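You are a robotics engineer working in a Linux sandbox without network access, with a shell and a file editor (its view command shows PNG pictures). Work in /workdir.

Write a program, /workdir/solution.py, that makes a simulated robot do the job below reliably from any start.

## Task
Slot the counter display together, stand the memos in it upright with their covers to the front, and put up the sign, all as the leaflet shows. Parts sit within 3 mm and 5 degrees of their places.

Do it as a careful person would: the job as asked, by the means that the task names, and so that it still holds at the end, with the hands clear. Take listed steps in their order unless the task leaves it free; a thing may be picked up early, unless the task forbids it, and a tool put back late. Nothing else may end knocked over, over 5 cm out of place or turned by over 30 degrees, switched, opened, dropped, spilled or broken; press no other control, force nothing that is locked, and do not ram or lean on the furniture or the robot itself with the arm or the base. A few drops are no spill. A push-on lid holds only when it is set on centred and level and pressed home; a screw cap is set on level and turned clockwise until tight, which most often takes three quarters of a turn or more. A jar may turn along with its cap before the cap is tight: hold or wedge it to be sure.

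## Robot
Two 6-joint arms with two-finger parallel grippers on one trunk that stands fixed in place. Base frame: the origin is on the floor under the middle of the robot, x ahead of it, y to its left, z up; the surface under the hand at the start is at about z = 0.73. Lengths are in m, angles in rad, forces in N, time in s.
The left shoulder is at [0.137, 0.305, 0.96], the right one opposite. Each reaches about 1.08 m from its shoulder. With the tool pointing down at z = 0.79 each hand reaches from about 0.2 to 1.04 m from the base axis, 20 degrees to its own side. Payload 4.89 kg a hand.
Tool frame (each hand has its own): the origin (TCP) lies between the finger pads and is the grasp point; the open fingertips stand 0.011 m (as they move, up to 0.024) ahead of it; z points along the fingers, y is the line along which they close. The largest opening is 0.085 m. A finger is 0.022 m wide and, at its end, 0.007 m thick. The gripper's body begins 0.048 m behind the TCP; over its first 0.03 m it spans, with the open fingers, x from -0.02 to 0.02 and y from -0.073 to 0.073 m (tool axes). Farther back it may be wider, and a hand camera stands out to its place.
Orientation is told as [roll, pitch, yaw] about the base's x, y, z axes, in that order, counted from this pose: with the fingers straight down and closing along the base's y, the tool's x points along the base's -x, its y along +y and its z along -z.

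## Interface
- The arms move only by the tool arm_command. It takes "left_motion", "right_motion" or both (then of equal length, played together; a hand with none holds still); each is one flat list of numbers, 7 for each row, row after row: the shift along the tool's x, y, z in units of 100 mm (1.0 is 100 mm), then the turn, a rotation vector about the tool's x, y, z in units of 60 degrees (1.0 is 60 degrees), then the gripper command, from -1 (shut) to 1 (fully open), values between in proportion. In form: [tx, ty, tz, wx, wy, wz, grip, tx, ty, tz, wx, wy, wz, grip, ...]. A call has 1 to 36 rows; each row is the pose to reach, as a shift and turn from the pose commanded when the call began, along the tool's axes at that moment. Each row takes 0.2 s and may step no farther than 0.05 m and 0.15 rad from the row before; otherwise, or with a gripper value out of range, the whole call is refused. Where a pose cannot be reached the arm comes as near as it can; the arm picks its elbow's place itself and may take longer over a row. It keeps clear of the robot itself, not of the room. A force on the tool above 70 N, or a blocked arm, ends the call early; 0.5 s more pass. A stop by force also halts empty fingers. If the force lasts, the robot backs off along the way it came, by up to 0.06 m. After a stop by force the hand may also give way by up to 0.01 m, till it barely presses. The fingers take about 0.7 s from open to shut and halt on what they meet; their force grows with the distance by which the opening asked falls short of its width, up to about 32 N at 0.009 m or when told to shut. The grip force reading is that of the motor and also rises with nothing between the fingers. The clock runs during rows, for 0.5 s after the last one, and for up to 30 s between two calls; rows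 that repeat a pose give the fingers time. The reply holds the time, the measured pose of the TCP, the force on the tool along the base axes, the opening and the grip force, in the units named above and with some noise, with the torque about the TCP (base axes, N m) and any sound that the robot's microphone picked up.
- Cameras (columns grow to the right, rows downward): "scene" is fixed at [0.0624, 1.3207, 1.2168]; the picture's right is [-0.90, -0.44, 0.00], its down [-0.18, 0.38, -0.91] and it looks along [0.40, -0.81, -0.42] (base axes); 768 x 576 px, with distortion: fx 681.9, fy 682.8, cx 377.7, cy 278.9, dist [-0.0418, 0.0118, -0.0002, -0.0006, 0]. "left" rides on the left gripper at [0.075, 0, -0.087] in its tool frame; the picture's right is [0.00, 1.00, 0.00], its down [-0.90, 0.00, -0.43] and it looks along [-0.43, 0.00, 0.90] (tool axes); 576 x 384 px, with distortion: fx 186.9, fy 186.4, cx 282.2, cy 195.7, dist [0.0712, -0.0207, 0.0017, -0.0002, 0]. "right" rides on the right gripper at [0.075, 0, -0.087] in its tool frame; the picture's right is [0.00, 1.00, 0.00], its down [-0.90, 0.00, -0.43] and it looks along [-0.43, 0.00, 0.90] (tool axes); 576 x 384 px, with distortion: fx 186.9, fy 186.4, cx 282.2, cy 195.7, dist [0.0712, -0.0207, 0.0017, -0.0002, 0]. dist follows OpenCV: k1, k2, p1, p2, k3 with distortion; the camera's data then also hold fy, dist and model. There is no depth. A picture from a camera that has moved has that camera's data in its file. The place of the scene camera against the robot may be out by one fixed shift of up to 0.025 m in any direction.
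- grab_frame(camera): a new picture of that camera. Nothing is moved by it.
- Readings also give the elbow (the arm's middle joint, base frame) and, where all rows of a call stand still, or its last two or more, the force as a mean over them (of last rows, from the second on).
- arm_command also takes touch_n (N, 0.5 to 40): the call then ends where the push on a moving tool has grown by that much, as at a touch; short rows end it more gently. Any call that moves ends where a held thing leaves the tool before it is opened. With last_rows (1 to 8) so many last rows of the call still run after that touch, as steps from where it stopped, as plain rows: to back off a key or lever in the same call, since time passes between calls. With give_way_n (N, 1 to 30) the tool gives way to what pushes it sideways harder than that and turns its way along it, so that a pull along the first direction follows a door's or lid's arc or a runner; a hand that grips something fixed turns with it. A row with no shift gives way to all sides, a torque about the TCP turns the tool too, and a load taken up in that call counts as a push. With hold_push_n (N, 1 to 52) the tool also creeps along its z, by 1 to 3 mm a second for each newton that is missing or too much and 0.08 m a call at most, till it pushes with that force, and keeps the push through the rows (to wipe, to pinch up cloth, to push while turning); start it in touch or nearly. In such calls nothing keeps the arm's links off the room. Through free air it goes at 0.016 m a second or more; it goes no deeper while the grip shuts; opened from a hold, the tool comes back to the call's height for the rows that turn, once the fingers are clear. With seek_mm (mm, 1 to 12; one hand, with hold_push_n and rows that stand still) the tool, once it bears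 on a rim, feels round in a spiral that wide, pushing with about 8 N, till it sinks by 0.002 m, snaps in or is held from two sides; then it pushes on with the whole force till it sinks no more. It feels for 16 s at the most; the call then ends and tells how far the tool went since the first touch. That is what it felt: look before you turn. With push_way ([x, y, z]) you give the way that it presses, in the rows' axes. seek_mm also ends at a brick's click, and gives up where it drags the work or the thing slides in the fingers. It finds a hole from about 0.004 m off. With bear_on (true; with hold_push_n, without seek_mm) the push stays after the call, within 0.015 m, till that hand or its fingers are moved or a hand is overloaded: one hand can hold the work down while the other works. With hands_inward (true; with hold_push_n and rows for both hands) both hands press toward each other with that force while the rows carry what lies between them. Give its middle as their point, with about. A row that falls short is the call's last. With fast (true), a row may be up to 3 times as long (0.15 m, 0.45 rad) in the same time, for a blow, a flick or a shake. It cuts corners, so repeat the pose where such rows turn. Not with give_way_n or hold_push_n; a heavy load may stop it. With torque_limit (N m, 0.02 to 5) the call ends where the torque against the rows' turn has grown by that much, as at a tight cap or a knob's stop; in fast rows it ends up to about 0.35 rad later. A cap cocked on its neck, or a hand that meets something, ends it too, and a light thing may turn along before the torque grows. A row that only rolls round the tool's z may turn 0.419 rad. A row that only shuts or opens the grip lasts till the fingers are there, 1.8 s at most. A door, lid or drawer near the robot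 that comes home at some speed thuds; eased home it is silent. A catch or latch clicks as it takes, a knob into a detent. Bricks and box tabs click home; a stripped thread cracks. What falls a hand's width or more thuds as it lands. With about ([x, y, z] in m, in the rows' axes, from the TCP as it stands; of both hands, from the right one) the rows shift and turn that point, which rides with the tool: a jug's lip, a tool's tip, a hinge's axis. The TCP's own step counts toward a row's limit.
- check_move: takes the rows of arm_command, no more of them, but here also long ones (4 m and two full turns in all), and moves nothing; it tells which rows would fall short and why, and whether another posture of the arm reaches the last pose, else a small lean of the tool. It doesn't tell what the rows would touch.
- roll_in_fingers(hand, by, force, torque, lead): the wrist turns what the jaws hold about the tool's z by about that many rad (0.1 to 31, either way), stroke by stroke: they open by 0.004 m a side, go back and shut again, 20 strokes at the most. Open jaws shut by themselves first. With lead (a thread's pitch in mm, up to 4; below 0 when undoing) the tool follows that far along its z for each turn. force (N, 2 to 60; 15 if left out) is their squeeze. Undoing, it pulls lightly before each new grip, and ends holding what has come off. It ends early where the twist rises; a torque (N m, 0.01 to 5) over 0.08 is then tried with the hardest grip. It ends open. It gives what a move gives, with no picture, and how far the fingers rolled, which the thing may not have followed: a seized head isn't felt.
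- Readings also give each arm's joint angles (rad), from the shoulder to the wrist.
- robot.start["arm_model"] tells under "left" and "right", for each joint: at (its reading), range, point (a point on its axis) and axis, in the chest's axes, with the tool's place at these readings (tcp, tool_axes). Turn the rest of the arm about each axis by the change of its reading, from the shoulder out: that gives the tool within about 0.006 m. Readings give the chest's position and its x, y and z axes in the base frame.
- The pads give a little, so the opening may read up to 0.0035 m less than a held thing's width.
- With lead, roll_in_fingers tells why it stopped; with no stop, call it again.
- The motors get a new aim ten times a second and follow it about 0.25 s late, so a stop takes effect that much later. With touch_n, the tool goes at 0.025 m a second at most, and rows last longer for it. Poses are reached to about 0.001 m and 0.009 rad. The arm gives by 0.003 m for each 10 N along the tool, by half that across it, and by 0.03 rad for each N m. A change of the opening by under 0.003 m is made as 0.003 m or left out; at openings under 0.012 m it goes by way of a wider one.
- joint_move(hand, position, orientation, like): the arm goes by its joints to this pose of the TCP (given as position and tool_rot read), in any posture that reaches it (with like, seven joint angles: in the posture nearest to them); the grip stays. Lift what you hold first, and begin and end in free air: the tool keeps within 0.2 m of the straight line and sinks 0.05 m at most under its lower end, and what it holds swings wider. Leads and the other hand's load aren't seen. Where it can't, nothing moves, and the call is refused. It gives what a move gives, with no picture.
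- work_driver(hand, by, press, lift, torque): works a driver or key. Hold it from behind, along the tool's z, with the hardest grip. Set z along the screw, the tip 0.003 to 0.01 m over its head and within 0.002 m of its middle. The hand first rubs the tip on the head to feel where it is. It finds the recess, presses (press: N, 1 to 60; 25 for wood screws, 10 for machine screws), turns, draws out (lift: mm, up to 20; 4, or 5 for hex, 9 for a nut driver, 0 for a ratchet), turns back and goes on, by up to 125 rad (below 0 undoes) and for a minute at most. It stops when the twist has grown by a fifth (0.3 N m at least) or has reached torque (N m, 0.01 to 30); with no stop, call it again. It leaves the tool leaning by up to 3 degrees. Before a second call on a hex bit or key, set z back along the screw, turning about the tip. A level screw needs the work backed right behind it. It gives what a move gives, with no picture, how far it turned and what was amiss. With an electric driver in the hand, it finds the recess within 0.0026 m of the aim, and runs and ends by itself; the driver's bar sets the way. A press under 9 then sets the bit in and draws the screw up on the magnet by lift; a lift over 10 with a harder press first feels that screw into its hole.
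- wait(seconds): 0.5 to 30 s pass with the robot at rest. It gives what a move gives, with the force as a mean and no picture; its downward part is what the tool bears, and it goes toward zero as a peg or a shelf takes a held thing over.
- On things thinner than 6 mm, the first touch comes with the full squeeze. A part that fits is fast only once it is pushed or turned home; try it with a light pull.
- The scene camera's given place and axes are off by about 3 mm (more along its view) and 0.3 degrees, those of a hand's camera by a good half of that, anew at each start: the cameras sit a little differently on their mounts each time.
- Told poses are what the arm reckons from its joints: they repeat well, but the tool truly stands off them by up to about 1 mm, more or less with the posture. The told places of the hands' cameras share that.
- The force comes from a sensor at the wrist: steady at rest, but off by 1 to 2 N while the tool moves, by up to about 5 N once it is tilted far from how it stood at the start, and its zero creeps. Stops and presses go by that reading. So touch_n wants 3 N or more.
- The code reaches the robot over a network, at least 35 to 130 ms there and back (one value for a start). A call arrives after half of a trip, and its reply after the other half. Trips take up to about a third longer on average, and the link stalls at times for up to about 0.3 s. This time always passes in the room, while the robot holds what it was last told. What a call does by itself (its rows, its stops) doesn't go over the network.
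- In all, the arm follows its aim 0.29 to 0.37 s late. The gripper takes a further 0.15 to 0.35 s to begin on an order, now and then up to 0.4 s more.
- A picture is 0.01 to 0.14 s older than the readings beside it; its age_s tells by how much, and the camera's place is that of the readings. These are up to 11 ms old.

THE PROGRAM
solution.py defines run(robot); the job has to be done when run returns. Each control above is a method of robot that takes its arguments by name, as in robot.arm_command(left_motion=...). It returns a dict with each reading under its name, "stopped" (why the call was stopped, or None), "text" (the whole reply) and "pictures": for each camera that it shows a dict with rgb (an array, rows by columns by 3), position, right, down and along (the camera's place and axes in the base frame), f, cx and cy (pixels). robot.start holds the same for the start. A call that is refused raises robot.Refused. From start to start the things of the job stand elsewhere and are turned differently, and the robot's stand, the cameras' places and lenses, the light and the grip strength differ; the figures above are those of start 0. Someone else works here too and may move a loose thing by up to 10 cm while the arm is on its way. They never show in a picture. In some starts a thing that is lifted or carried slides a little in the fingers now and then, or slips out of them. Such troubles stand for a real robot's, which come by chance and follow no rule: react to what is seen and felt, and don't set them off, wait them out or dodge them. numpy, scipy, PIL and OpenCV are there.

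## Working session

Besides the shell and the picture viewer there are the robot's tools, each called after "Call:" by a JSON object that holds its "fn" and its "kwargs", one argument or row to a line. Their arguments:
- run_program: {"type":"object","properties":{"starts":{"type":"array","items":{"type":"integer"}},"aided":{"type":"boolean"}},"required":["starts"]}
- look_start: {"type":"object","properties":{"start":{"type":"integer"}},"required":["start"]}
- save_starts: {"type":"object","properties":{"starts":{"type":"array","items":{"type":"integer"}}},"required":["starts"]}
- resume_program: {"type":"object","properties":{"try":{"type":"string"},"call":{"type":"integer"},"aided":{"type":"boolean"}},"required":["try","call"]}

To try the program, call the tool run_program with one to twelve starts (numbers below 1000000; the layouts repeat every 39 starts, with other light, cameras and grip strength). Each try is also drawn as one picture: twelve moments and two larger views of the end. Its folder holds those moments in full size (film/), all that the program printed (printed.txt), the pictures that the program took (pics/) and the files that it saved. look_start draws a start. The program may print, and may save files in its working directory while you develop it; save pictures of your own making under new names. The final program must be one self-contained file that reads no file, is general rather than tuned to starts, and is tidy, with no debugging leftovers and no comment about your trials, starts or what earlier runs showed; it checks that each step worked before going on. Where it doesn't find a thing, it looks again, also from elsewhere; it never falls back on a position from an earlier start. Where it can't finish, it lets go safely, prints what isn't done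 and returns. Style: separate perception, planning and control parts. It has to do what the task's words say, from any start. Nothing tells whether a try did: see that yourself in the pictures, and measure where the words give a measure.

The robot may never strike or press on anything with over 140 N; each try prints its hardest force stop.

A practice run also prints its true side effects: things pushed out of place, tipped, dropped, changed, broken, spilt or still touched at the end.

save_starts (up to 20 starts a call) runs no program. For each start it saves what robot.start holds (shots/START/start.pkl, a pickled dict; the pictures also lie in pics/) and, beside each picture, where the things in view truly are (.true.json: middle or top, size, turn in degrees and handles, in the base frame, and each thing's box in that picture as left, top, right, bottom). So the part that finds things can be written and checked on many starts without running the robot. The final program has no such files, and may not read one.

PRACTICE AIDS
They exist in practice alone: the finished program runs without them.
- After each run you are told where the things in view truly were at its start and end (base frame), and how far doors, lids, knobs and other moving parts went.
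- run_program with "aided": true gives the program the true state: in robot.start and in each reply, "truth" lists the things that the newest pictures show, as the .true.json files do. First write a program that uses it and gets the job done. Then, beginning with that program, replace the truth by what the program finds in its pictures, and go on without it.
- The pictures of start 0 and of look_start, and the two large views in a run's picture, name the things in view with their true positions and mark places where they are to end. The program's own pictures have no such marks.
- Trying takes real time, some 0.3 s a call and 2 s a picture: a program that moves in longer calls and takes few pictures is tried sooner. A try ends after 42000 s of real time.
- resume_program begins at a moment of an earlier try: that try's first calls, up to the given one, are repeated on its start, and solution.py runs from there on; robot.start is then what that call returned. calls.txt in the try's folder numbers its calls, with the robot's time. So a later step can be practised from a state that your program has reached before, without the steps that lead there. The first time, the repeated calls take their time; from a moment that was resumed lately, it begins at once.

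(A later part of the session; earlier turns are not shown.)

```bash
cd /workdir && cat src/g_control.py
```

```text
# ======================================================================================
# Control
# ======================================================================================

ROW_SHIFT, ROW_TURN, MOST_ROWS = 0.04, 0.13, 36
THINNEST = 0.0008
RESTING, WORKING, WATCHING = "resting", "working", "watching"


class Trouble(Exception):
    """A move or a check did not go as planned."""


class Hand:
    """One arm: where it is told to be, where it reads itself to be, and what it holds."""

    def __init__(self, side, start):
        self.side = side
        self.arm = Arm(start["arm_model"][side], np.array(start["chest position"]))
        self.mount = Mount(spread(1.8, 1.8, 2.5, 0.18, 0.18, 0.18))
        self.frame = Body(None, np.eye(4))
        self.load, self.duty = None, RESTING
        self.read(start)
        self.aim, self.asked = self.pose, self.opening

    @property
    def pose(self):
        return self.frame.local

    @property
    def joints(self):
        return self.arm.joints(self.pose)

    def read(self, reply):
        turn = Rotation.from_euler("xyz", reply[self.side + "_tool_rot"]).as_matrix() @ FINGERS_DOWN
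        self.frame.local = pose(reply[self.side + "_position"], turn)
        self.opening = float(np.clip(reply[self.side + "_grip_width"], 0, WIDEST))
        self.force = np.array(reply[self.side + "_force"])

    def tool(self, loaded=True):
        """The gripper, with what it holds, in the tool frame."""
        load = [self.load.shape.boxes.at(self.load.local)] if loaded and self.load else []
        return Boxes.join([gripper_boxes(max(self.opening, self.asked)), *load])

    def pick(self):
        """How the hand holds its load."""
        return Pick(self, self.load, inv(self.load.local))

    def boxes(self, round_gripper, round_arm, at=None):
        """The gripper and the arm with these margins, where they are or at one or several tool poses."""
        at = self.pose if at is None else at
        return Boxes.join([gripper_boxes(self.opening).grown(round_gripper).at(at),
                           self.arm.links(self.arm.joints(at)).grown(round_arm)])


class Rig:
    """The robot's controls: rows of poses, the grip and the cameras."""

    def __init__(self, robot):
        self.robot = robot
        self.hands = [Hand(side, robot.start) for side in ("left", "right")]
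        self.scene_mount = Mount(spread(15, 15, 15, 0.4, 0.4, 0.4))
        self.calibrated = False
        self.dither = np.random.default_rng(0)

    def other(self, hand):
        return self.hands[hand is self.hands[0]]

    def view(self, hand, picture, firm=False):
        """A picture from a hand's camera, or with no hand from the scene camera."""
        mount = hand.mount if hand else self.scene_mount
        if self.calibrated:
            play = spread(0.5, 0.3, 0.3, 0.04, 0.04, 0.04) if firm else spread(1.3, 1.3, 1.3, *[0.1 if hand else 0.03] * 3)
            mount = Mount(play, mount.local, firm)
        boxes = [gripper_boxes(h.opening, with_camera=False).at(h.pose).grown(0.0007) if h is hand
                 else h.boxes(0.0015, 0.006) for h in self.hands]
        return View(picture, mount, Boxes.join(boxes))

    def look(self, hand=None, firm=False):
        camera = hand.side if hand else "scene"
        return self.view(hand, self.robot.grab_frame(camera=camera)["pictures"][camera], firm)

    def follow(self, hand, poses, opening=None, **options):
        """Lead the tool through the poses, one row each. Returns why it was stopped, if it was."""
        hand.asked = hand.asked if opening is None else opening
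        grip = float(np.clip(2 * hand.asked / WIDEST - 1, -1, 1))
        for first in range(0, len(poses), MOST_ROWS):
            batch = poses[first:first + MOST_ROWS]
            steps = [twist(inv(hand.aim) @ T) for T in batch]
            rows = [float(v) for s in steps for v in (*s[:3] / 0.1, *s[3:] / (60 * DEG), grip)]
            try:
                reply = self.robot.arm_command(**{hand.side + "_motion": rows}, **options)
            except self.robot.Refused as refusal:
                raise Trouble(f"a move was refused ({refusal})") from None
            for each in self.hands:
                each.read(reply)
            miss = twist(inv(hand.pose) @ batch[-1])
            astray = reply["stopped"] or norm(miss[:3]) > 0.004 or norm(miss[3:]) > 0.03
            hand.aim = hand.pose if astray else batch[-1]
            for each in self.hands:
                if each.load and each.opening < THINNEST:
                    raise Trouble(f"the {each.load.shape.name} has left the fingers")
            if reply["stopped"]:
                note('stopped', reply["stopped"], hand.force)
                return reply["stopped"]
            if astray and any("out of reach" in name for name in reply):
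                raise Trouble("the arm has fallen short of its aim")
        return None

    def go(self, hand, goal, step=ROW_SHIFT, **options):
        """Move the tool straight to a pose."""
        return self.follow(hand, line(hand.aim, goal, step, ROW_TURN), **options)

    def swing(self, hand, postures, **options):
        """Move the arm through joint postures."""
        poses = []
        for a, b in zip([hand.arm.joints(hand.aim)] + postures, postures):
            fine = hand.arm.tool(np.linspace(a, b, 41))
            steps = np.array([twist(D) for D in inv(fine[:-1]) @ fine[1:]])
            rows = 40 * max(norm(steps[:, :3], axis=1).max() / ROW_SHIFT, norm(steps[:, 3:], axis=1).max() / ROW_TURN)
            poses += list(hand.arm.tool(np.linspace(a, b, int(rows) + 2)[1:]))
        return self.follow(hand, poses, **options)

    def grip(self, hand, opening):
        """Open or shut the fingers where the hand is."""
        self.follow(hand, [hand.aim] * 4, opening)

    def settle(self, hand, goal, misfit, tries=8):
        """Bring the tool so near a pose that the misfit of its reading is under 1.

        The arm comes to rest on a coarse grid of poses, so the aim is varied a little from try to try.
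        """
        self.go(hand, goal, 0.02)
        bias, most = np.zeros(6), spread(2, 2, 2, 0.7, 0.7, 0.7)
        for k in range(tries):
            if misfit(hand.pose) < 1 + 0.15 * k:
                break
            bias = np.clip(bias + 0.5 * twist(inv(hand.pose) @ goal), -most, most)
            self.go(hand, goal @ untwist(bias + self.dither.uniform(-1, 1, 6) * spread(0.7, 0.3, 0, 0.15, 0.1, 0.1)))
        note('settle', k, misfit(hand.pose))

    def lower(self, hand, depth, touch):
        """Let the tool slowly straight down until it meets something. Returns whether it did."""
        return bool(self.go(hand, shifted(hand.aim, -depth * UP), 0.0015, touch_n=touch))
```

```bash
cd /workdir && sed -n 1,300p src/h_job.py
```

```text
class Lookout:
    """Moves the arms about the room, and keeps the scene up to date with their cameras."""

    SCANS = ((("right", 0.42, -0.28, 0, 5), ("right", 0.62, -0.14, 0, 15), ("right", 0.42, 0.06, 0, 5),
              ("left", 0.36, 0.58, 0, 5), ("left", 0.54, 0.60, 0, 0), ("left", 0.64, 0.20, 0, 20), ("left", 0.45, 0.28, 0, 0)),
             (("left", 0.56, 0.42, 0, 10), ("left", 0.42, 0.72, 0, 0), ("left", 0.70, 0.26, 0, 10), ("left", 0.32, 0.40, 0, 15),
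              ("right", 0.56, 0.04, 0, 10), ("right", 0.70, 0.0, -45, 15), ("right", 0.62, -0.32, 0, 0)))
    HIGH = 1.16

    def __init__(self, robot):
        self.rig, self.scene = Rig(robot), Scene()
        self.planner = Planner(self.scene, self.rig.hands)

    def take_route(self, hand, route, duty):
        if route is None:
            raise Trouble("there is no free way for the arm")
        hand.duty = WORKING
        if self.rig.swing(hand, route):
            raise Trouble("the arm was stopped on its way")
        hand.duty = duty

    def move(self, hand, goal):
        self.take_route(hand, self.planner.route(hand, goal), WORKING)

    def park(self, hand):
        """Take a hand to its rest; the other one goes first if it bars the way."""
        if hand.duty is not RESTING:
            route, other = self.planner.route(hand, self.planner.rest(hand)), self.rig.other(hand)
            if route is None:
                self.take_route(other, self.planner.route(other, self.planner.rest(other)), RESTING)
                route = self.planner.route(hand, self.planner.rest(hand))
            self.take_route(hand, route, RESTING)

    def travel(self, hand, goal):
        """Take a hand to a pose, with the other one out of the way unless it holds something."""
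        if not self.rig.other(hand).load:
            self.park(self.rig.other(hand))
        self.move(hand, goal)

    def post_watcher(self, worker, part, poses, tools):
        """Have the other hand's camera watch a part from the side, if it can."""
        helper = self.rig.other(worker)
        if helper.duty is not WATCHING:
            helper.asked = WIDEST
            route = self.planner.watch_route(worker, part, poses, tools)
            note('watcher', route and mm(inv(poses[-1]) @ helper.arm.tool(route[-1]) @ pose(CAMERA_PLACE))[:3])
            if route:
                self.take_route(helper, route, WATCHING)

    def pictures(self, worker):
        """Views of the work from the hand that does it, from the one that watches and from the scene camera."""
        watchers = [hand for hand in self.rig.hands if hand.duty is WATCHING]
        return [self.rig.look(worker, firm=True)] + [self.rig.look(camera) for camera in watchers + [None]]

    def look_from(self, points, toward, distance=0.3):
        found = self.planner.overview(points, toward, distance)
        if found is None:
            return []
        self.travel(*found)
        return [self.rig.look(found[0])]

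    def look_round(self, root):
        """Close views of a stand from its front and from its back."""
        points = Boxes.join(b.boxes for b in self.scene.group(root)).corners()
        return [view for toward in ((0.15, -0.6, 1), (-0.15, 0.6, 1))
                for view in self.look_from(points, root.pose[:3, :3] @ toward)]

    def get_up(self):
        """Calibrate the hands' cameras, and raise the arms from where they start."""
        rig = self.rig
        for hand in rig.hands:
            align_hand_camera(View(rig.robot.start["pictures"][hand.side], hand.mount, Boxes()), hand.pose)
            rig.go(hand, shifted(hand.aim, (self.HIGH - hand.aim[2, 3]) * UP))
        for hand in rig.hands[::-1]:
            rig.swing(hand, [hand.arm.joints(self.planner.rest(hand))])

    def scan(self, attempt):
        """Find the stands from high above, from other spots at each attempt. Returns the views."""
        hands, views = {hand.side: hand for hand in self.rig.hands}, []
        aside = 0.03 * min(attempt, 1) * np.array([np.cos(2.4 * attempt), np.sin(2.4 * attempt), 0])
        self.scene.forget()
        for scan in self.SCANS:
            for side, x, y, yaw, tilt in scan:
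                self.travel(hands[side], pointing(aside + (x, y, self.HIGH), yaw * DEG, tilt * DEG))
                views.append(self.rig.look(hands[side]))
            if self.scene.discover(views, max(0.52, 0.6 - 0.03 * attempt)):
                return views
        raise Trouble("not found: " + ", ".join(s.name for s in Scene.STANDS if s not in self.scene.stands))

    def survey(self, attempt):
        """Find everything, take a close look at the parts, and calibrate the scene camera."""
        scene, far, close, fixed = self.scene, self.scan(attempt), [], []
        scene.fit_all(far)
        for shape in (SHORT_RACK, LONG_RACK, UPRIGHT_RACK, BASE, RAIL_RACK):
            root = scene.stands[shape]
            views = self.look_round(root)
            if not scene.track(views, root, spread(15, 6, 0, 0, 0, 2)):
                self.relocate(root)
                far, views = [], self.look_round(root)
            close += views
            fixed.append(self.rig.look())
        scene.read_memos(close)
        scene.read_name_rail(close)
        scene.fit_all(far + close)
        note('mounts', *[mm(h.mount.local) for h in self.rig.hands], *scene.fitter.match(close, scene.bodies))
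        note('found', *[x for b in scene.stands.values() for x in (b.shape.name[:2], mm(b.local)[[0, 1, 5]].round(), scene.fitter.match(close, [b]).share)])
        for hand in self.rig.hands:
            self.park(hand)
        scene.align_camera(fixed + [self.rig.look()])
        self.rig.calibrated = True

    def relocate(self, root):
        """Find a stand that may have been moved, looking from one place after another. Returns whether it has."""
        before = root.pose
        views = [self.rig.look()] if self.rig.calibrated else []
        for k, toward in enumerate(((-0.3, 0.4, 1), (-0.3, -0.4, 1), (0.1, 0, 1), (-0.8, 0, 1))):
            views += self.look_from(root.boxes.corners(), toward, 0.42)
            if k and self.scene.find_again(views, root):
                self.scene.track(views, root)
                return norm(carry(root.pose @ inv(before), root.boxes.corners()) - root.boxes.corners(), axis=1).max() > 0.006
        raise Trouble(f"the {root.shape.name} is not to be found")

    def confirm(self, views, root):
        """Bring a stand up to date. If the views do not show it, find it and have the step planned anew."""
        if not self.scene.track(views, root):
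            if self.relocate(root):
                raise Trouble(f"the {root.shape.name} has been moved")
            self.scene.good_share[root.shape] *= 0.8
            raise Trouble(f"the {root.shape.name} was hard to see")

    def watch(self, views):
        """If the views do not show all stands where they were, find them and have the step planned anew."""
        for root, share in self.scene.out_of_place(views):
            least, self.scene.least_share[root.shape] = self.scene.least_share[root.shape], 0.8 * share
            if self.relocate(root):
                self.scene.least_share[root.shape] = least
                raise Trouble(f"the {root.shape.name} has been moved")
            raise Trouble(f"the {root.shape.name} was hard to see")


class Job(Lookout):
    """Works through the leaflet's steps: look, plan, move, check."""

    TRIES = 10
    PULL = 7
    PRESSES = (14, 14, 14, 18, 18, 22, 26, 30)
    HELD_PLAY = spread(1, 0.15, 1, 0.2, 0.7, 0.2)
    NUDGES = ((0, 0), (0, 0), (0, 1), (0, -1), (1, 0), (-1, 0), (0, 0), (0, 2), (0, -2))

    def __init__(self, robot):
        super().__init__(robot)
        self.steps = leaflet_steps()
        self.lost = {}

    def holder(self):
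        return next((hand for hand in self.rig.hands if hand.load), None)

    def close_on(self, pick, goal):
        """Bring the open fingers from near by over a part, and shut them on it."""
        rig, hand, part = self.rig, pick.hand, pick.part
        if rig.go(hand, goal, 0.01, touch_n=5):
            raise Trouble("the fingers met something")
        rig.settle(hand, goal, lambda tool: norm(twist(inv(goal) @ tool) / spread(3, 0.6, 3, 0.6, 1, 0.6)))
        rig.grip(hand, 0)
        note('gripped', hand.opening * 1000, hand.force, mm(inv(goal) @ hand.pose))
        if hand.opening < THINNEST:
            raise Trouble("the fingers shut on nothing")
        held = inv(pick.grasp) @ untwist(twist(pick.grasp @ inv(hand.pose) @ part.pose) * IN_PLANE)
        part.hand_to(hand.frame, self.HELD_PLAY)
        part.local = part.seat = held
        hand.load = part

    def approach(self, pick):
        """Bring a hand over the part that it is to take, and look. Returns the last view."""
        hand, part = pick.hand, pick.part
        root = part.lineage()[-1]
        hand.asked = HANDLING[part.shape].approach * MM
        self.travel(hand, self.planner.highest(hand, squared(part) @ pick.grasp, 0.09))
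        views = self.pictures(hand)
        self.confirm(views[:1], root)
        self.watch(views)
        if self.rig.go(hand, shifted(squared(part) @ pick.grasp, Planner.LIFT * UP), 0.02, touch_n=5):
            raise Trouble("the hand met something")
        view = self.rig.look(hand, firm=True)
        self.confirm([view], root)
        return view

    def take(self, pick, step, attempt):
        """Take a part out of its rack, or out of the display where it sits badly."""
        rig, scene, hand, part = self.rig, self.scene, pick.hand, pick.part
        before = self.approach(pick)
        stand, seat, play = part.parent, part.seat, part.play
        step.origin = step.origin or (stand, seat, play)
        others = [b for b in scene.group(stand) if b is not part]
        shown = scene.fitter.match([before], others)
        goal, lean = squared(part) @ pick.grasp, twist(inv(seat) @ part.local)[4]
        note('lean', mm(inv(seat) @ part.local))
        self.close_on(pick, goal)
        if part.shape is SIGN:
            # Leaning outward, the post wedges in its hole and lifts the light rack.
            rig.go(hand, part.pose @ pose((0, 0, 0.01), (0, (-1.5 - attempt % 2) * DEG - lean, 0))
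                   @ pose((0, 0, -0.01)) @ inv(part.local))
        lifted = shifted(hand.aim, (step.entry + 0.006 if stand.shape is BASE else Planner.LIFT) * UP)
        held_back = rig.go(hand, lifted, 0.008, touch_n=self.PULL)
        still = scene.fitter.match([rig.look(hand, firm=True)], others)
        note('lifted', hand.force, *shown, *still)
        if held_back or still.share < 0.4 * shown.share:
            rig.go(hand, goal, 0.005, touch_n=self.PULL + 3)
            self.let_go(hand, stand, seat, play)
            raise Trouble(f"the part holds fast in the {stand.shape.name}")

    def put_back(self, hand, step, attempt):
        """Return the held part to its rack."""
        part, (stand, seat, play) = hand.load, step.origin
        self.travel(hand, self.planner.highest(hand, stand.pose @ seat @ inv(part.local), 0.09))
        poses = raised(stand.pose @ seat, 0.09, Planner.LIFT, 0)
        self.post_watcher(hand, part, poses, poses @ inv(part.local))
        self.sight(hand, stand, clear=True)
        self.rig.go(hand, shifted(stand.pose @ seat @ inv(part.local), (Planner.LIFT + 0.008) * UP), 0.01, touch_n=4)
        self.sight(hand, stand, clear=True)
        self.aim(hand, stand.pose @ seat @ pose(Planner.LIFT * UP), self.NUDGES[attempt % len(self.NUDGES)])
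        self.rig.lower(hand, Planner.LIFT, 6)
        self.sight(hand, stand, clear=False)
        if (inv(stand.pose @ seat) @ part.pose)[2, 3] > 0.006:
            raise Trouble("the part does not go back into its rack")
        self.let_go(hand, stand, seat, play)

    def let_go(self, hand, stand, seat, play):
        """Leave the held part in a seat of a stand, and draw the hand up."""
        part, hand.load = hand.load, None
        part.parent, part.local, part.seat, part.play = stand, seat, seat, play
        self.rig.grip(hand, HANDLING[part.shape].release * MM)
        self.rig.go(hand, self.planner.highest(hand, hand.aim, 0.04), 0.012)

    def find_load(self, views, hand):
        """Find how the part now sits in the fingers. Returns how far it has slid or turned there."""
        part, span = hand.load, spread(10, 0, 14, 0, 8, 0)
        before, pivot = part.boxes.corners(), pose(inv(part.local)[:3, 3])
        if self.scene.locate(views, part, span, pivot) < 0.45:
            turns = [pivot @ pose(turn=turn * DEG * Y) @ inv(pivot) for turn in (-45, -30, -15, 15, 30, 45)]
            self.scene.locate(views, part, span, pivot, part.local @ turns)
        part.seat = part.local
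        return norm(part.boxes.corners() - before, axis=1).max()

    def hand_over(self, giver, step):
        """Pass the part to the other hand, if that can then bring it to its seat. Returns whether it did."""
        meeting = self.planner.meeting(giver.pick(), step)
        if meeting is None:
            return False
        rig, (held_out, pick), part = self.rig, meeting, giver.load
        note('handover', mm(held_out), mm(pick.grasp))
        self.travel(giver, held_out)
        pick.hand.asked = HANDLING[part.shape].approach * MM
        self.travel(pick.hand, backed(part.pose @ pick.grasp, 0.05)[0])
        part.play = spread(1, 1, 1, 0.3, 0.7, 0.3)
        self.find_load(self.pictures(pick.hand), giver)
        rig.go(pick.hand, backed(part.pose @ pick.grasp, 0.035)[0])
        self.close_on(pick, part.pose @ pick.grasp)
        giver.load = None
        rig.grip(giver, HANDLING[part.shape].approach * MM)
        rig.go(giver, backed(giver.aim, 0.05)[0], 0.015)
        return True

    def sight(self, hand, stand, clear):
        """Measure the held part against a stand. Returns how far it has moved in the fingers.

        Only while it is clear of everything is a stand searched for that is not where it was.
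        """
        views = self.pictures(hand)
        if clear:
            self.confirm(views, stand)
            self.watch(views)
        else:
            self.scene.track(views, stand)
        moved = self.find_load(views, hand)
        self.scene.fit(views, self.scene.group(stand) + [hand.load])
        note('held', moved * 1000, mm(inv(hand.load.seat) @ hand.load.local))
        return moved

    def setting(self, hand, step):
        setting = self.planner.setting(hand.pick(), step)
        if setting is None:
            raise Trouble("the part cannot be brought to its seat as it is held")
        return setting

    def bring(self, hand, step):
        """Bring the part to just over its seat, with the other hand watching."""
        part, base = hand.load, self.scene.stands[BASE]
        seat = base.pose @ self.setting(hand, step).seat
        top = max(b.boxes.corners()[:, 2].max() for b in self.scene.group(base))
        self.travel(hand, self.planner.highest(hand, seat @ inv(part.local), top + 0.025 - seat[2, 3]))
        poses = np.array([part.pose, *raised(seat, step.entry, 0)])
        self.post_watcher(hand, part, poses, poses @ inv(part.local))
        self.sight(hand, base, clear=True)
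        over = base.pose @ self.setting(hand, step).seat @ step.way_in(step.entry + 0.006)
        if self.rig.go(hand, over @ inv(part.local), 0.01, touch_n=4):
            raise Trouble("the part met something over its seat")

    def height(self, step):
        """How high the step's part stands over its seat."""
```

```bash
cd /workdir && sed -n 300,570p src/h_job.py
```

```text
        """How high the step's part stands over its seat."""
        return (inv(self.scene.stands[BASE].pose @ step.home) @ step.part.pose)[2, 3]

    def aim(self, hand, aimed, nudge):
        """Set the held part exactly at a pose over the mouth of a slot, or a nudge beside it."""
        part, slack = hand.load, np.array(FITS[hand.load.shape].slack) * MM
        points, aimed = part.shape.boxes.corners() * (1, 0, 0.5), aimed @ pose((*(1.5 * slack * nudge), 0))
        self.rig.settle(hand, aimed @ inv(part.local),
                        lambda tool: (abs(carry(inv(aimed) @ tool @ part.local, points) - points)[:, :2] / slack).max())
        note('aimed', nudge, mm(inv(aimed) @ part.pose))

    def slide(self, hand, step, goal):
        """Move the held part along its way in to a height, and look. Returns whether it went as it should."""
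        fit, start, base = FITS[step.shape], self.height(step), self.scene.stands[BASE]
        seat = base.pose @ step.home
        planned = seat @ step.way_in(start)
        error = twist(inv(planned) @ hand.load.pose) * fit.steer * (start < step.entry - 0.01)
        way = np.linspace(start, goal, int(abs(start - goal) / 0.0015) + 2)[1:]
        shares = ramp(abs(way - start), 0, min(0.004, abs(goal - start)))
        self.rig.follow(hand, [seat @ step.way_in(h) @ untwist(-share * error) @ inv(planned) @ hand.aim
                               for h, share in zip(way, shares)], touch_n=fit.push if goal < start else self.PULL)
        moved = self.sight(hand, base, clear=False)
        note('slid', goal * 1000, mm(inv(base.pose @ step.home) @ hand.load.pose), hand.force, moved * 1000)
        return moved < 0.003 and self.height(step) < start - 0.0015

    def insert(self, hand, step, early):
        """Lower the part into its seat from halt to halt. Returns whether it got far enough to be let go."""
        fit = FITS[step.shape]
        goals = [halt * MM for halt in fit.halts if halt * MM > early + 0.004] + [early or -0.004]

        def descend():
            for goal in goals:
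                while self.height(step) > max(goal + 0.003, 0.0012):
                    if not self.slide(hand, step, goal):
                        return

        descend()
        for _ in range(fit.lifts):
            if fit.engaged * MM < self.height(step) < step.entry - 0.01:
                self.slide(hand, step, self.height(step) + 0.014)
                descend()
        return self.height(step) < fit.engaged * MM

    def withdraw(self, hand):
        """Lift a hand straight up until it is clear of everything. A part that holds fast is left behind."""
        start, heights = hand.aim, np.arange(0, 0.13, 0.004)
        gaps = hand.tool().gaps_at(raised(start, *heights), self.scene.obstacles([hand.load]), 0.01)
        clear = self.planner.highest(hand, start, heights[gaps < 0.003].max(initial=0) + 0.008)
        if self.rig.go(hand, clear, 0.005, touch_n=self.PULL) and hand.load:
            self.rig.go(hand, start, 0.003, touch_n=self.PULL + 3)
            self.lose(hand.load)
            raise Trouble("the part holds fast")

    def misfit(self, step):
        """How far each corner of the step's part is from its place, in the seat's axes."""
        corners = step.shape.boxes.corners()
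        return carry(inv(step.home) @ step.part.local, corners) - corners

    def press(self, step, force, avoid):
        """Push the part down with the shut fingertips: a rail at its higher end, or across from a spot to avoid.

        Returns the hand that did it, the spot along the part, and how high the part was felt to stand there.
        """
        part, rig = step.part, self.rig
        slope = (inv(step.home) @ part.local)[2, 0]
        end = np.clip(slope / 0.012, -1, 1) if avoid is None else -np.copysign(1, avoid)
        x = {UPRIGHT: 0.019, RAIL: 0.09 * end, NAME_RAIL: 0.09 * end}.get(part.shape, 0)
        depth = np.clip(self.height(step) + slope * x, 0, 0.014)
        found = self.planner.pressing(part, x, depth)
        if found is None:
            raise Trouble("there is no room to press the part home")
        hand, tool = found
        hand.asked = 0
        (self.move if hand.duty is WORKING else self.travel)(hand, shifted(tool, 0.02 * UP))
        rig.settle(hand, shifted(tool, 0.008 * UP), lambda now: norm((now - tool)[:2, 3]) / 0.001)
        rig.lower(hand, 0.01 + depth + force * 0.0003, force)
        spot = (inv(part.pose) @ tool)[0, 3]
        felt = self.height(step) + slope * spot + (hand.pose - tool)[2, 3]
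        note('pressed', hand.side, force, 'at', spot * 1000, 'felt', felt * 1000, hand.force)
        part.local = part.seat = shifted(step.home, max(felt, 0) * UP)
        rig.go(hand, self.planner.highest(hand, tool, 0.02), 0.015)
        return hand, spot, felt

    def inspect(self, views, step):
        """Find the step's part in the display, in or over its seat. Returns whether it is to be seen there."""
        part, span = step.part, FITS[step.shape].search
        share = self.scene.locate(views, part, span, pose(part.shape.boxes.corners().mean(0)),
                                  raised(step.home, 0, span[2]), step.home[2, 3])
        part.seat = part.local
        note('sits', part.shape.name, share, self.misfit(step).mean(0) * 1000, self.misfit(step)[:, 2].max() * 1000, mm(inv(step.home) @ part.local)[3:])
        return share > 0.33

    def sits_well(self, step, height):
        """Whether the part is in its place, and less than a height over it. A snug slot holds it square."""
        error = untwist(twist(inv(step.home) @ step.part.local) * (IN_PLANE if FITS[step.shape].snug else 1))
        middle = step.shape.boxes.corners()[:, 2].max() / 2 * UP
        return (self.misfit(step)[:, 2].max() < height and norm((carry(error, middle) - middle)[:2]) < 0.003
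                and norm(twist(error)[3:]) < 4 * DEG)

    def set_in(self, hand, step, attempt):
        """Put the held part in its seat."""
        base = self.scene.stands[BASE]
        self.bring(hand, step)
        for nudge in self.NUDGES[3 * (attempt % 3):][:3]:
            self.sight(hand, base, clear=True)
            step.home, early = self.setting(hand, step)
            self.aim(hand, base.pose @ step.home @ step.way_in(step.entry + 0.004), nudge)
            if self.insert(hand, step, early):
                self.let_go(hand, base, inv(base.pose) @ step.part.pose, FITS[step.shape].play)
                return
            self.withdraw(hand)
        raise Trouble("the part does not go in")

    def finish(self, hand, step):
        """Look at the part in the display, and press it down for as long as it stands too high.

        The more presses in a row have felt it to be down, the higher it may look in the pictures.
        """
        part, fit, down = step.part, FITS[step.shape], []
        for force in (*self.PRESSES, None):
            self.post_watcher(hand, part, part.pose[None], hand.pose[None])
            views = self.pictures(hand)
            self.scene.track(views, part.parent)
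            if not self.inspect(views, step):
                self.lose(part)
                raise Trouble("the part is not to be seen in its place")
            allowed = (0.0009 if fit.snug else 0.002, 0.002, 0.0035, np.inf)[min(len(down), 3)]
            if self.sits_well(step, allowed if force else max(allowed, 0.003)):
                part.local, part.seat = step.home if fit.snug else part.local, step.home
                return
            if not force or self.height(step) > (fit.engaged + 1) * MM:
                break
            hand, spot, felt = self.press(step, force, down[-1] if down else None)
            down = down + [spot] if abs(felt) < 0.002 else []
        step.stuck = not any(later.done for later in self.steps[self.steps.index(step):])
        raise Trouble("the part does not sit in its place")

    def shift_base(self):
        """Slide the base a little where that brings its seats within easy reach."""
        base, rig = self.scene.stands[BASE], self.rig
        move = self.planner.base_move([step for step in self.steps if not step.done])
        if move is None:
            return
        (pick, goal), hand = move, move[0].hand
        note('shift', hand.side, mm(pick.grasp), mm(inv(base.pose) @ goal))
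        self.approach(pick)
        self.close_on(pick, base.pose @ pick.grasp)
        try:
            rig.go(hand, shifted(hand.aim, 0.005 * UP))
            rig.go(hand, shifted(goal @ inv(base.local), 0.005 * UP), 0.008)
            rig.go(hand, goal @ inv(base.local), 0.002)
        finally:
            self.let_go(hand, None, standing(*base.pose[:2, 3], TABLE_Z, heading(base.pose)), None)
        self.confirm(self.pictures(hand), base)

    def lose(self, part):
        """Take note that a part has to be looked for."""
        note('DROP', part.shape.name, mm(part.pose))
        self.lost[part] = part.pose
        self.scene.bodies.remove(part)
        for hand in self.rig.hands:
            hand.load = None if hand.load is part else hand.load

    def find_lost(self, step):
        """Find the step's part where it may have dropped to: in its rack or in the display."""
        part, base = step.part, self.scene.stands[BASE]
        places = [step.origin, (base, step.home, FITS[step.shape].play)]
        for stand, seat, play in sorted(places, key=lambda at: norm((at[0].pose @ at[1] - self.lost[part])[:2, 3])):
            views = self.look_round(stand) + [self.rig.look()]
            self.confirm(views, stand)
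            part.parent, part.local, part.seat, part.play = stand, seat, seat, play
            if (self.inspect(views, step) if stand is base else
                    self.scene.locate(views, part, spread(10, 0, 14, 0, 8, 0), floor=seat[2, 3]) > 0.36):
                self.scene.bodies.append(part)
                del self.lost[part]
                return
        raise Trouble("the part is not to be found")

    def fetch(self, step, attempt):
        """Take a part for the step."""
        kind = step.shape, step.colour
        parts = [step.part] if step.part else [b for b in self.scene.unused() if (b.shape, b.colour) == kind]
        pick, step.stuck = self.planner.fetch(step, parts), False
        if pick is None:
            raise Trouble("no hand can bring the part to its seat")
        note('==', step.name, pick.hand.side, mm(pick.grasp))
        step.part = pick.part
        step.picks.append(pick)
        self.take(pick, step, attempt)

    def carry_out(self, step, attempt):
        """Go on with a step from wherever it stands."""
        if step.part in self.lost:
            self.find_lost(step)
        placed = step.part and step.part.parent is self.scene.stands[BASE] and not step.stuck
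        if self.holder() is None and not placed:
            self.fetch(step, attempt)
        if self.holder() and self.planner.setting(self.holder().pick(), step) is None:
            if not self.hand_over(self.holder(), step):
                self.put_back(self.holder(), step, attempt)
                raise Trouble("the part has to be taken anew")
        hand = self.holder() or next((hand for hand in self.rig.hands if hand.duty is WORKING), self.rig.hands[0])
        if hand.load:
            self.set_in(hand, step, attempt)
        self.finish(hand, step)
        step.done = True

    def recover(self):
        """Take note of a part that has slipped out, and get the hands free of whatever they have run into."""
        for hand in self.rig.hands:
            if hand.load and hand.opening < THINNEST:
                self.lose(hand.load)
        for hand in self.rig.hands:
            if hand.duty is WORKING:
                if not hand.load:
                    self.rig.grip(hand, max(hand.asked, 0.016))
                self.withdraw(hand)

    def insist(self, name, action):
        """Try something until it works. Returns whether it did."""
        for attempt in range(self.TRIES):
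            try:
                note('STATE', _keep(self))
                if attempt:
                    self.recover()
                action(attempt)
                return True
            except Trouble as trouble:
                print(f"{name}: {trouble}")
                note('TROUBLE', name, trouble)
        return False

    def assemble(self):
        """Work through the steps that are still open, in their order. Returns whether all were done."""
        return all(step.done or self.insist(step.name, lambda attempt: self.carry_out(step, attempt))
                   for step in self.steps)

    def review(self):
        """Look the display over, and open the steps again whose parts are no longer to be seen in it."""
        base = self.scene.stands[BASE]
        views = self.look_round(base) + [self.rig.look()]
        self.confirm(views, base)
        for step in self.steps:
            share, count = self.scene.fitter.match(views, [step.part])
            note('review', step.name, share, count)
            step.done = count < 30 or share > 0.3

    def clear_away(self, attempt):
        """Put back what is still in a hand, and take both hands to their rests."""
        if self.holder():
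            self.put_back(self.holder(), next(step for step in self.steps if not step.done), attempt)
        for hand in self.rig.hands:
            self.park(hand)

    def do(self):
        self.get_up()
        if self.insist("survey", self.survey):
            self.insist("base", lambda attempt: self.shift_base())
            if self.assemble() and self.insist("last look", lambda attempt: self.review()):
                self.assemble()
        self.insist("clearing away", self.clear_away)
        left = [step.name for step in self.steps if not step.done]
        print("Not done: " + ", ".join(left) if left else "The display is complete.")


def run(robot):
    Job(robot).do()
```

```bash
cd /workdir && cat build.sh ed.py mkres.py state.py harness.py; cat t37.py
```

```text
#!/bin/sh
# dev build (with notes and log); "final" strips the note lines and the harness
cd /workdir
if [ "$1" = final ]; then cat src/[a-z]_*.py | grep -v '^ *note(' > solution.py; else cat src/[a-z]_*.py state.py harness.py > solution.py; fi
python3 -m py_compile solution.py && wc -l solution.py
def sub(f,a,b,n=1):
    s=open('src/'+f.replace('.py','')+'.py').read(); assert s.count(a)>=1,(f,a); open('src/'+f.replace('.py','')+'.py','w').write(s.replace(a,b) if n==0 else s.replace(a,b,n))
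def cut(f,a,b,new):
    s=open('src/'+f.replace('.py','')+'.py').read(); i=s.index(a); j=s.index(b,i) if b else len(s); open('src/'+f.replace('.py','')+'.py','w').write(s[:i]+new+s[j:])
"""mkres.py folder call [script] : solution.py that restores the state at that call and runs script's go(job) (default: job.assemble())"""
import sys,pickle,glob,base64
folder='runs/'+sys.argv[1]; st=pickle.load(open(folder+'/states.pkl','rb')); k=int(sys.argv[2])
if k not in st: sys.exit('have '+str(sorted(st)))
start=pickle.load(open(folder+'/log.pkl','rb'))[0][2]
src=''.join(open(f).read() for f in sorted(glob.glob('src/[a-z]_*.py')))
src+=(open(sys.argv[3]).read() if len(sys.argv)>3 else 'def go(job): job.assemble()\n')
src+='''
def run(robot):
    import pickle, base64
    state, model = pickle.loads(base64.b64decode(%r))
    robot.start.update(model)
    job = Job(robot); _restore(job, state); go(job)
'''%base64.b64encode(pickle.dumps((st[k],{x:start[x] for x in ('arm_model','chest position')})))
open('solution.py','w').write(src+open('state.py').read()+open('harness.py').read())
def _snap(job):
    sc = job.scene; B = list(sc.bodies) + [b for b in job.lost if b not in sc.bodies]
    frames = [h.frame for h in job.rig.hands]
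    def ref(b): return None if b is None else ('hand', frames.index(b)) if b in frames else ('body', B.index(b))
    return dict(bodies=[(b.shape.name, b.local, b.seat, b.play, ref(b.parent), b.colour, b in sc.bodies) for b in B],
                stands={s.name: B.index(b) for s, b in sc.stands.items()},
                hands=[(h.mount.local, ref(h.load), h.duty, h.aim, h.asked) for h in job.rig.hands],
                scene=job.rig.scene_mount.local, calibrated=job.rig.calibrated,
                fallen=[(B.index(b), T) for b, T in job.lost.items()],
                steps=[(ref(s.part), s.origin and (ref(s.origin[0]),) + tuple(s.origin[1:]), s.done, getattr(s, 'home', s.seat), getattr(s, 'stuck', False)) for s in job.steps])
def _restore(job, d):
    S = {s.name: s for s in (BASE, UPRIGHT, MEMO, SIGN, LEAFLET, NAME_RAIL, RAIL, UPRIGHT_RACK, RAIL_RACK, LONG_RACK, SHORT_RACK)}
    B = [Body(S[r[0]], r[1]) for r in d['bodies']]
    def get(r): return None if r is None else job.rig.hands[r[1]].frame if r[0] == 'hand' else B[r[1]]
    for b, r in zip(B, d['bodies']): b.seat, b.play, b.parent, b.colour = r[2], r[3], get(r[4]), r[5]
    job.scene.bodies[:] = [b for b, r in zip(B, d['bodies']) if r[6]]
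    job.scene.stands.update({S[n]: B[k] for n, k in d['stands'].items()})
    for h, r in zip(job.rig.hands, d['hands']): h.mount.local, h.load, h.duty, h.aim, h.asked = r[0], get(r[1]), {x: x for x in (RESTING, WORKING, WATCHING)}[r[2]], r[3], r[4]
    job.rig.scene_mount.local, job.rig.calibrated = d['scene'], d['calibrated']
    job.lost.update({B[k]: T for k, T in d['fallen']})
    for s, r in zip(job.steps, d['steps']): s.part, s.origin, s.done, s.home, s.stuck = get(r[0]), r[1] and (get(r[1][0]),) + tuple(r[1][1:]), r[2], *(r[3:] or (s.seat, False))
_STATES = {}
def _keep(job): _STATES[len(_ROBOT.log) - 1] = _snap(job); return ''


import pickle as _pickle, traceback as _tb, time as _time
_run = run
class _Logged:
    def __init__(s, robot):
        s._r = robot; s.log = []; s.Refused = robot.Refused; s.start = robot.start; s._add('start', {}, robot.start)
    def _add(s, name, kw, r):
        r = dict(r)
        if r.get('pictures'): r['pictures'] = {c: {k: v for k, v in p.items() if k != 'rgb'} for c, p in r['pictures'].items()}
        s.log.append((name, kw, r))
    def __getattr__(s, name):
        def call(**kw):
            r = getattr(s._r, name)(**kw); s._add(name, kw, r); return r
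        return call
_NOTES = []
def note(*a):
    _NOTES.append(f'[{len(_ROBOT.log)-1}] ' + ' '.join(np.array2string(x, precision=2, suppress_small=True, max_line_width=200) if isinstance(x, np.ndarray) else f'{x:.2f}' if isinstance(x, float) else str(x) for x in a))
def run(robot):
    global _ROBOT
    _ROBOT = _Logged(robot); t = _time.time()
    try: _run(_ROBOT)
    except Exception: print(_tb.format_exc()[-300:]); note(_tb.format_exc())
    finally:
        note('real', _time.time() - t, 'cpu', _time.process_time())
        _pickle.dump(_ROBOT.log, open('log.pkl', 'wb')); _pickle.dump(_STATES, open('states.pkl', 'wb')); open('notes.txt', 'w').write('\n'.join(_NOTES) + '\n')
def mm(T): t = twist(T); return np.r_[t[:3] * 1000, t[3:] / DEG]
import pickle,numpy as np,warnings,collections
warnings.simplefilter('ignore'); np.set_printoptions(precision=2,suppress=True,linewidth=170)
D=pickle.load(open('memo_faces.pkl','rb'))
def L(p,z,xs=range(-18,25,3)): return p[[x+46 for x in xs],z,0].astype(float)
cues={'ridge':lambda p:L(p,116)-(L(p,110)+L(p,122))/2,'ridge5':lambda p:L(p,116)-(L(p,111)+L(p,121))/2,'min':lambda p:L(p,116)-np.maximum(L(p,111),L(p,121)),
 'low':lambda p:L(p,116)-2*L(p,110)+L(p,104),
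 'ripple':lambda p:abs(np.diff(p[[x+46 for x in range(-24,25,3)],112:118,0].astype(float).mean(1),2))}
for name,cue in cues.items():
  for power in (0,2,4):
    G=collections.defaultdict(lambda:{-1:[],1:[]})
    for run,i,col,k,scene,side,p,facing,res in D:
        c=cue(p); c=c[np.isfinite(c)]
        if len(c)>3: G[run,i][side].append((np.mean(c),len(c)*(facing*res)**power))
    def avg(l): return np.average([a for a,w in l],weights=[w for a,w in l]) if l else np.nan
    F=np.array([[avg(g[-1]),avg(g[1])] for g in G.values()]); d=F[:,0]-F[:,1]
    print(name,power,'nan',np.isnan(F).sum(0),'front',np.nanpercentile(F[:,0],[0,2,10,50]),'back',np.nanpercentile(F[:,1],[50,90,98,100]),'diff',np.nanpercentile(d,[0,1,3,10,50]))
```

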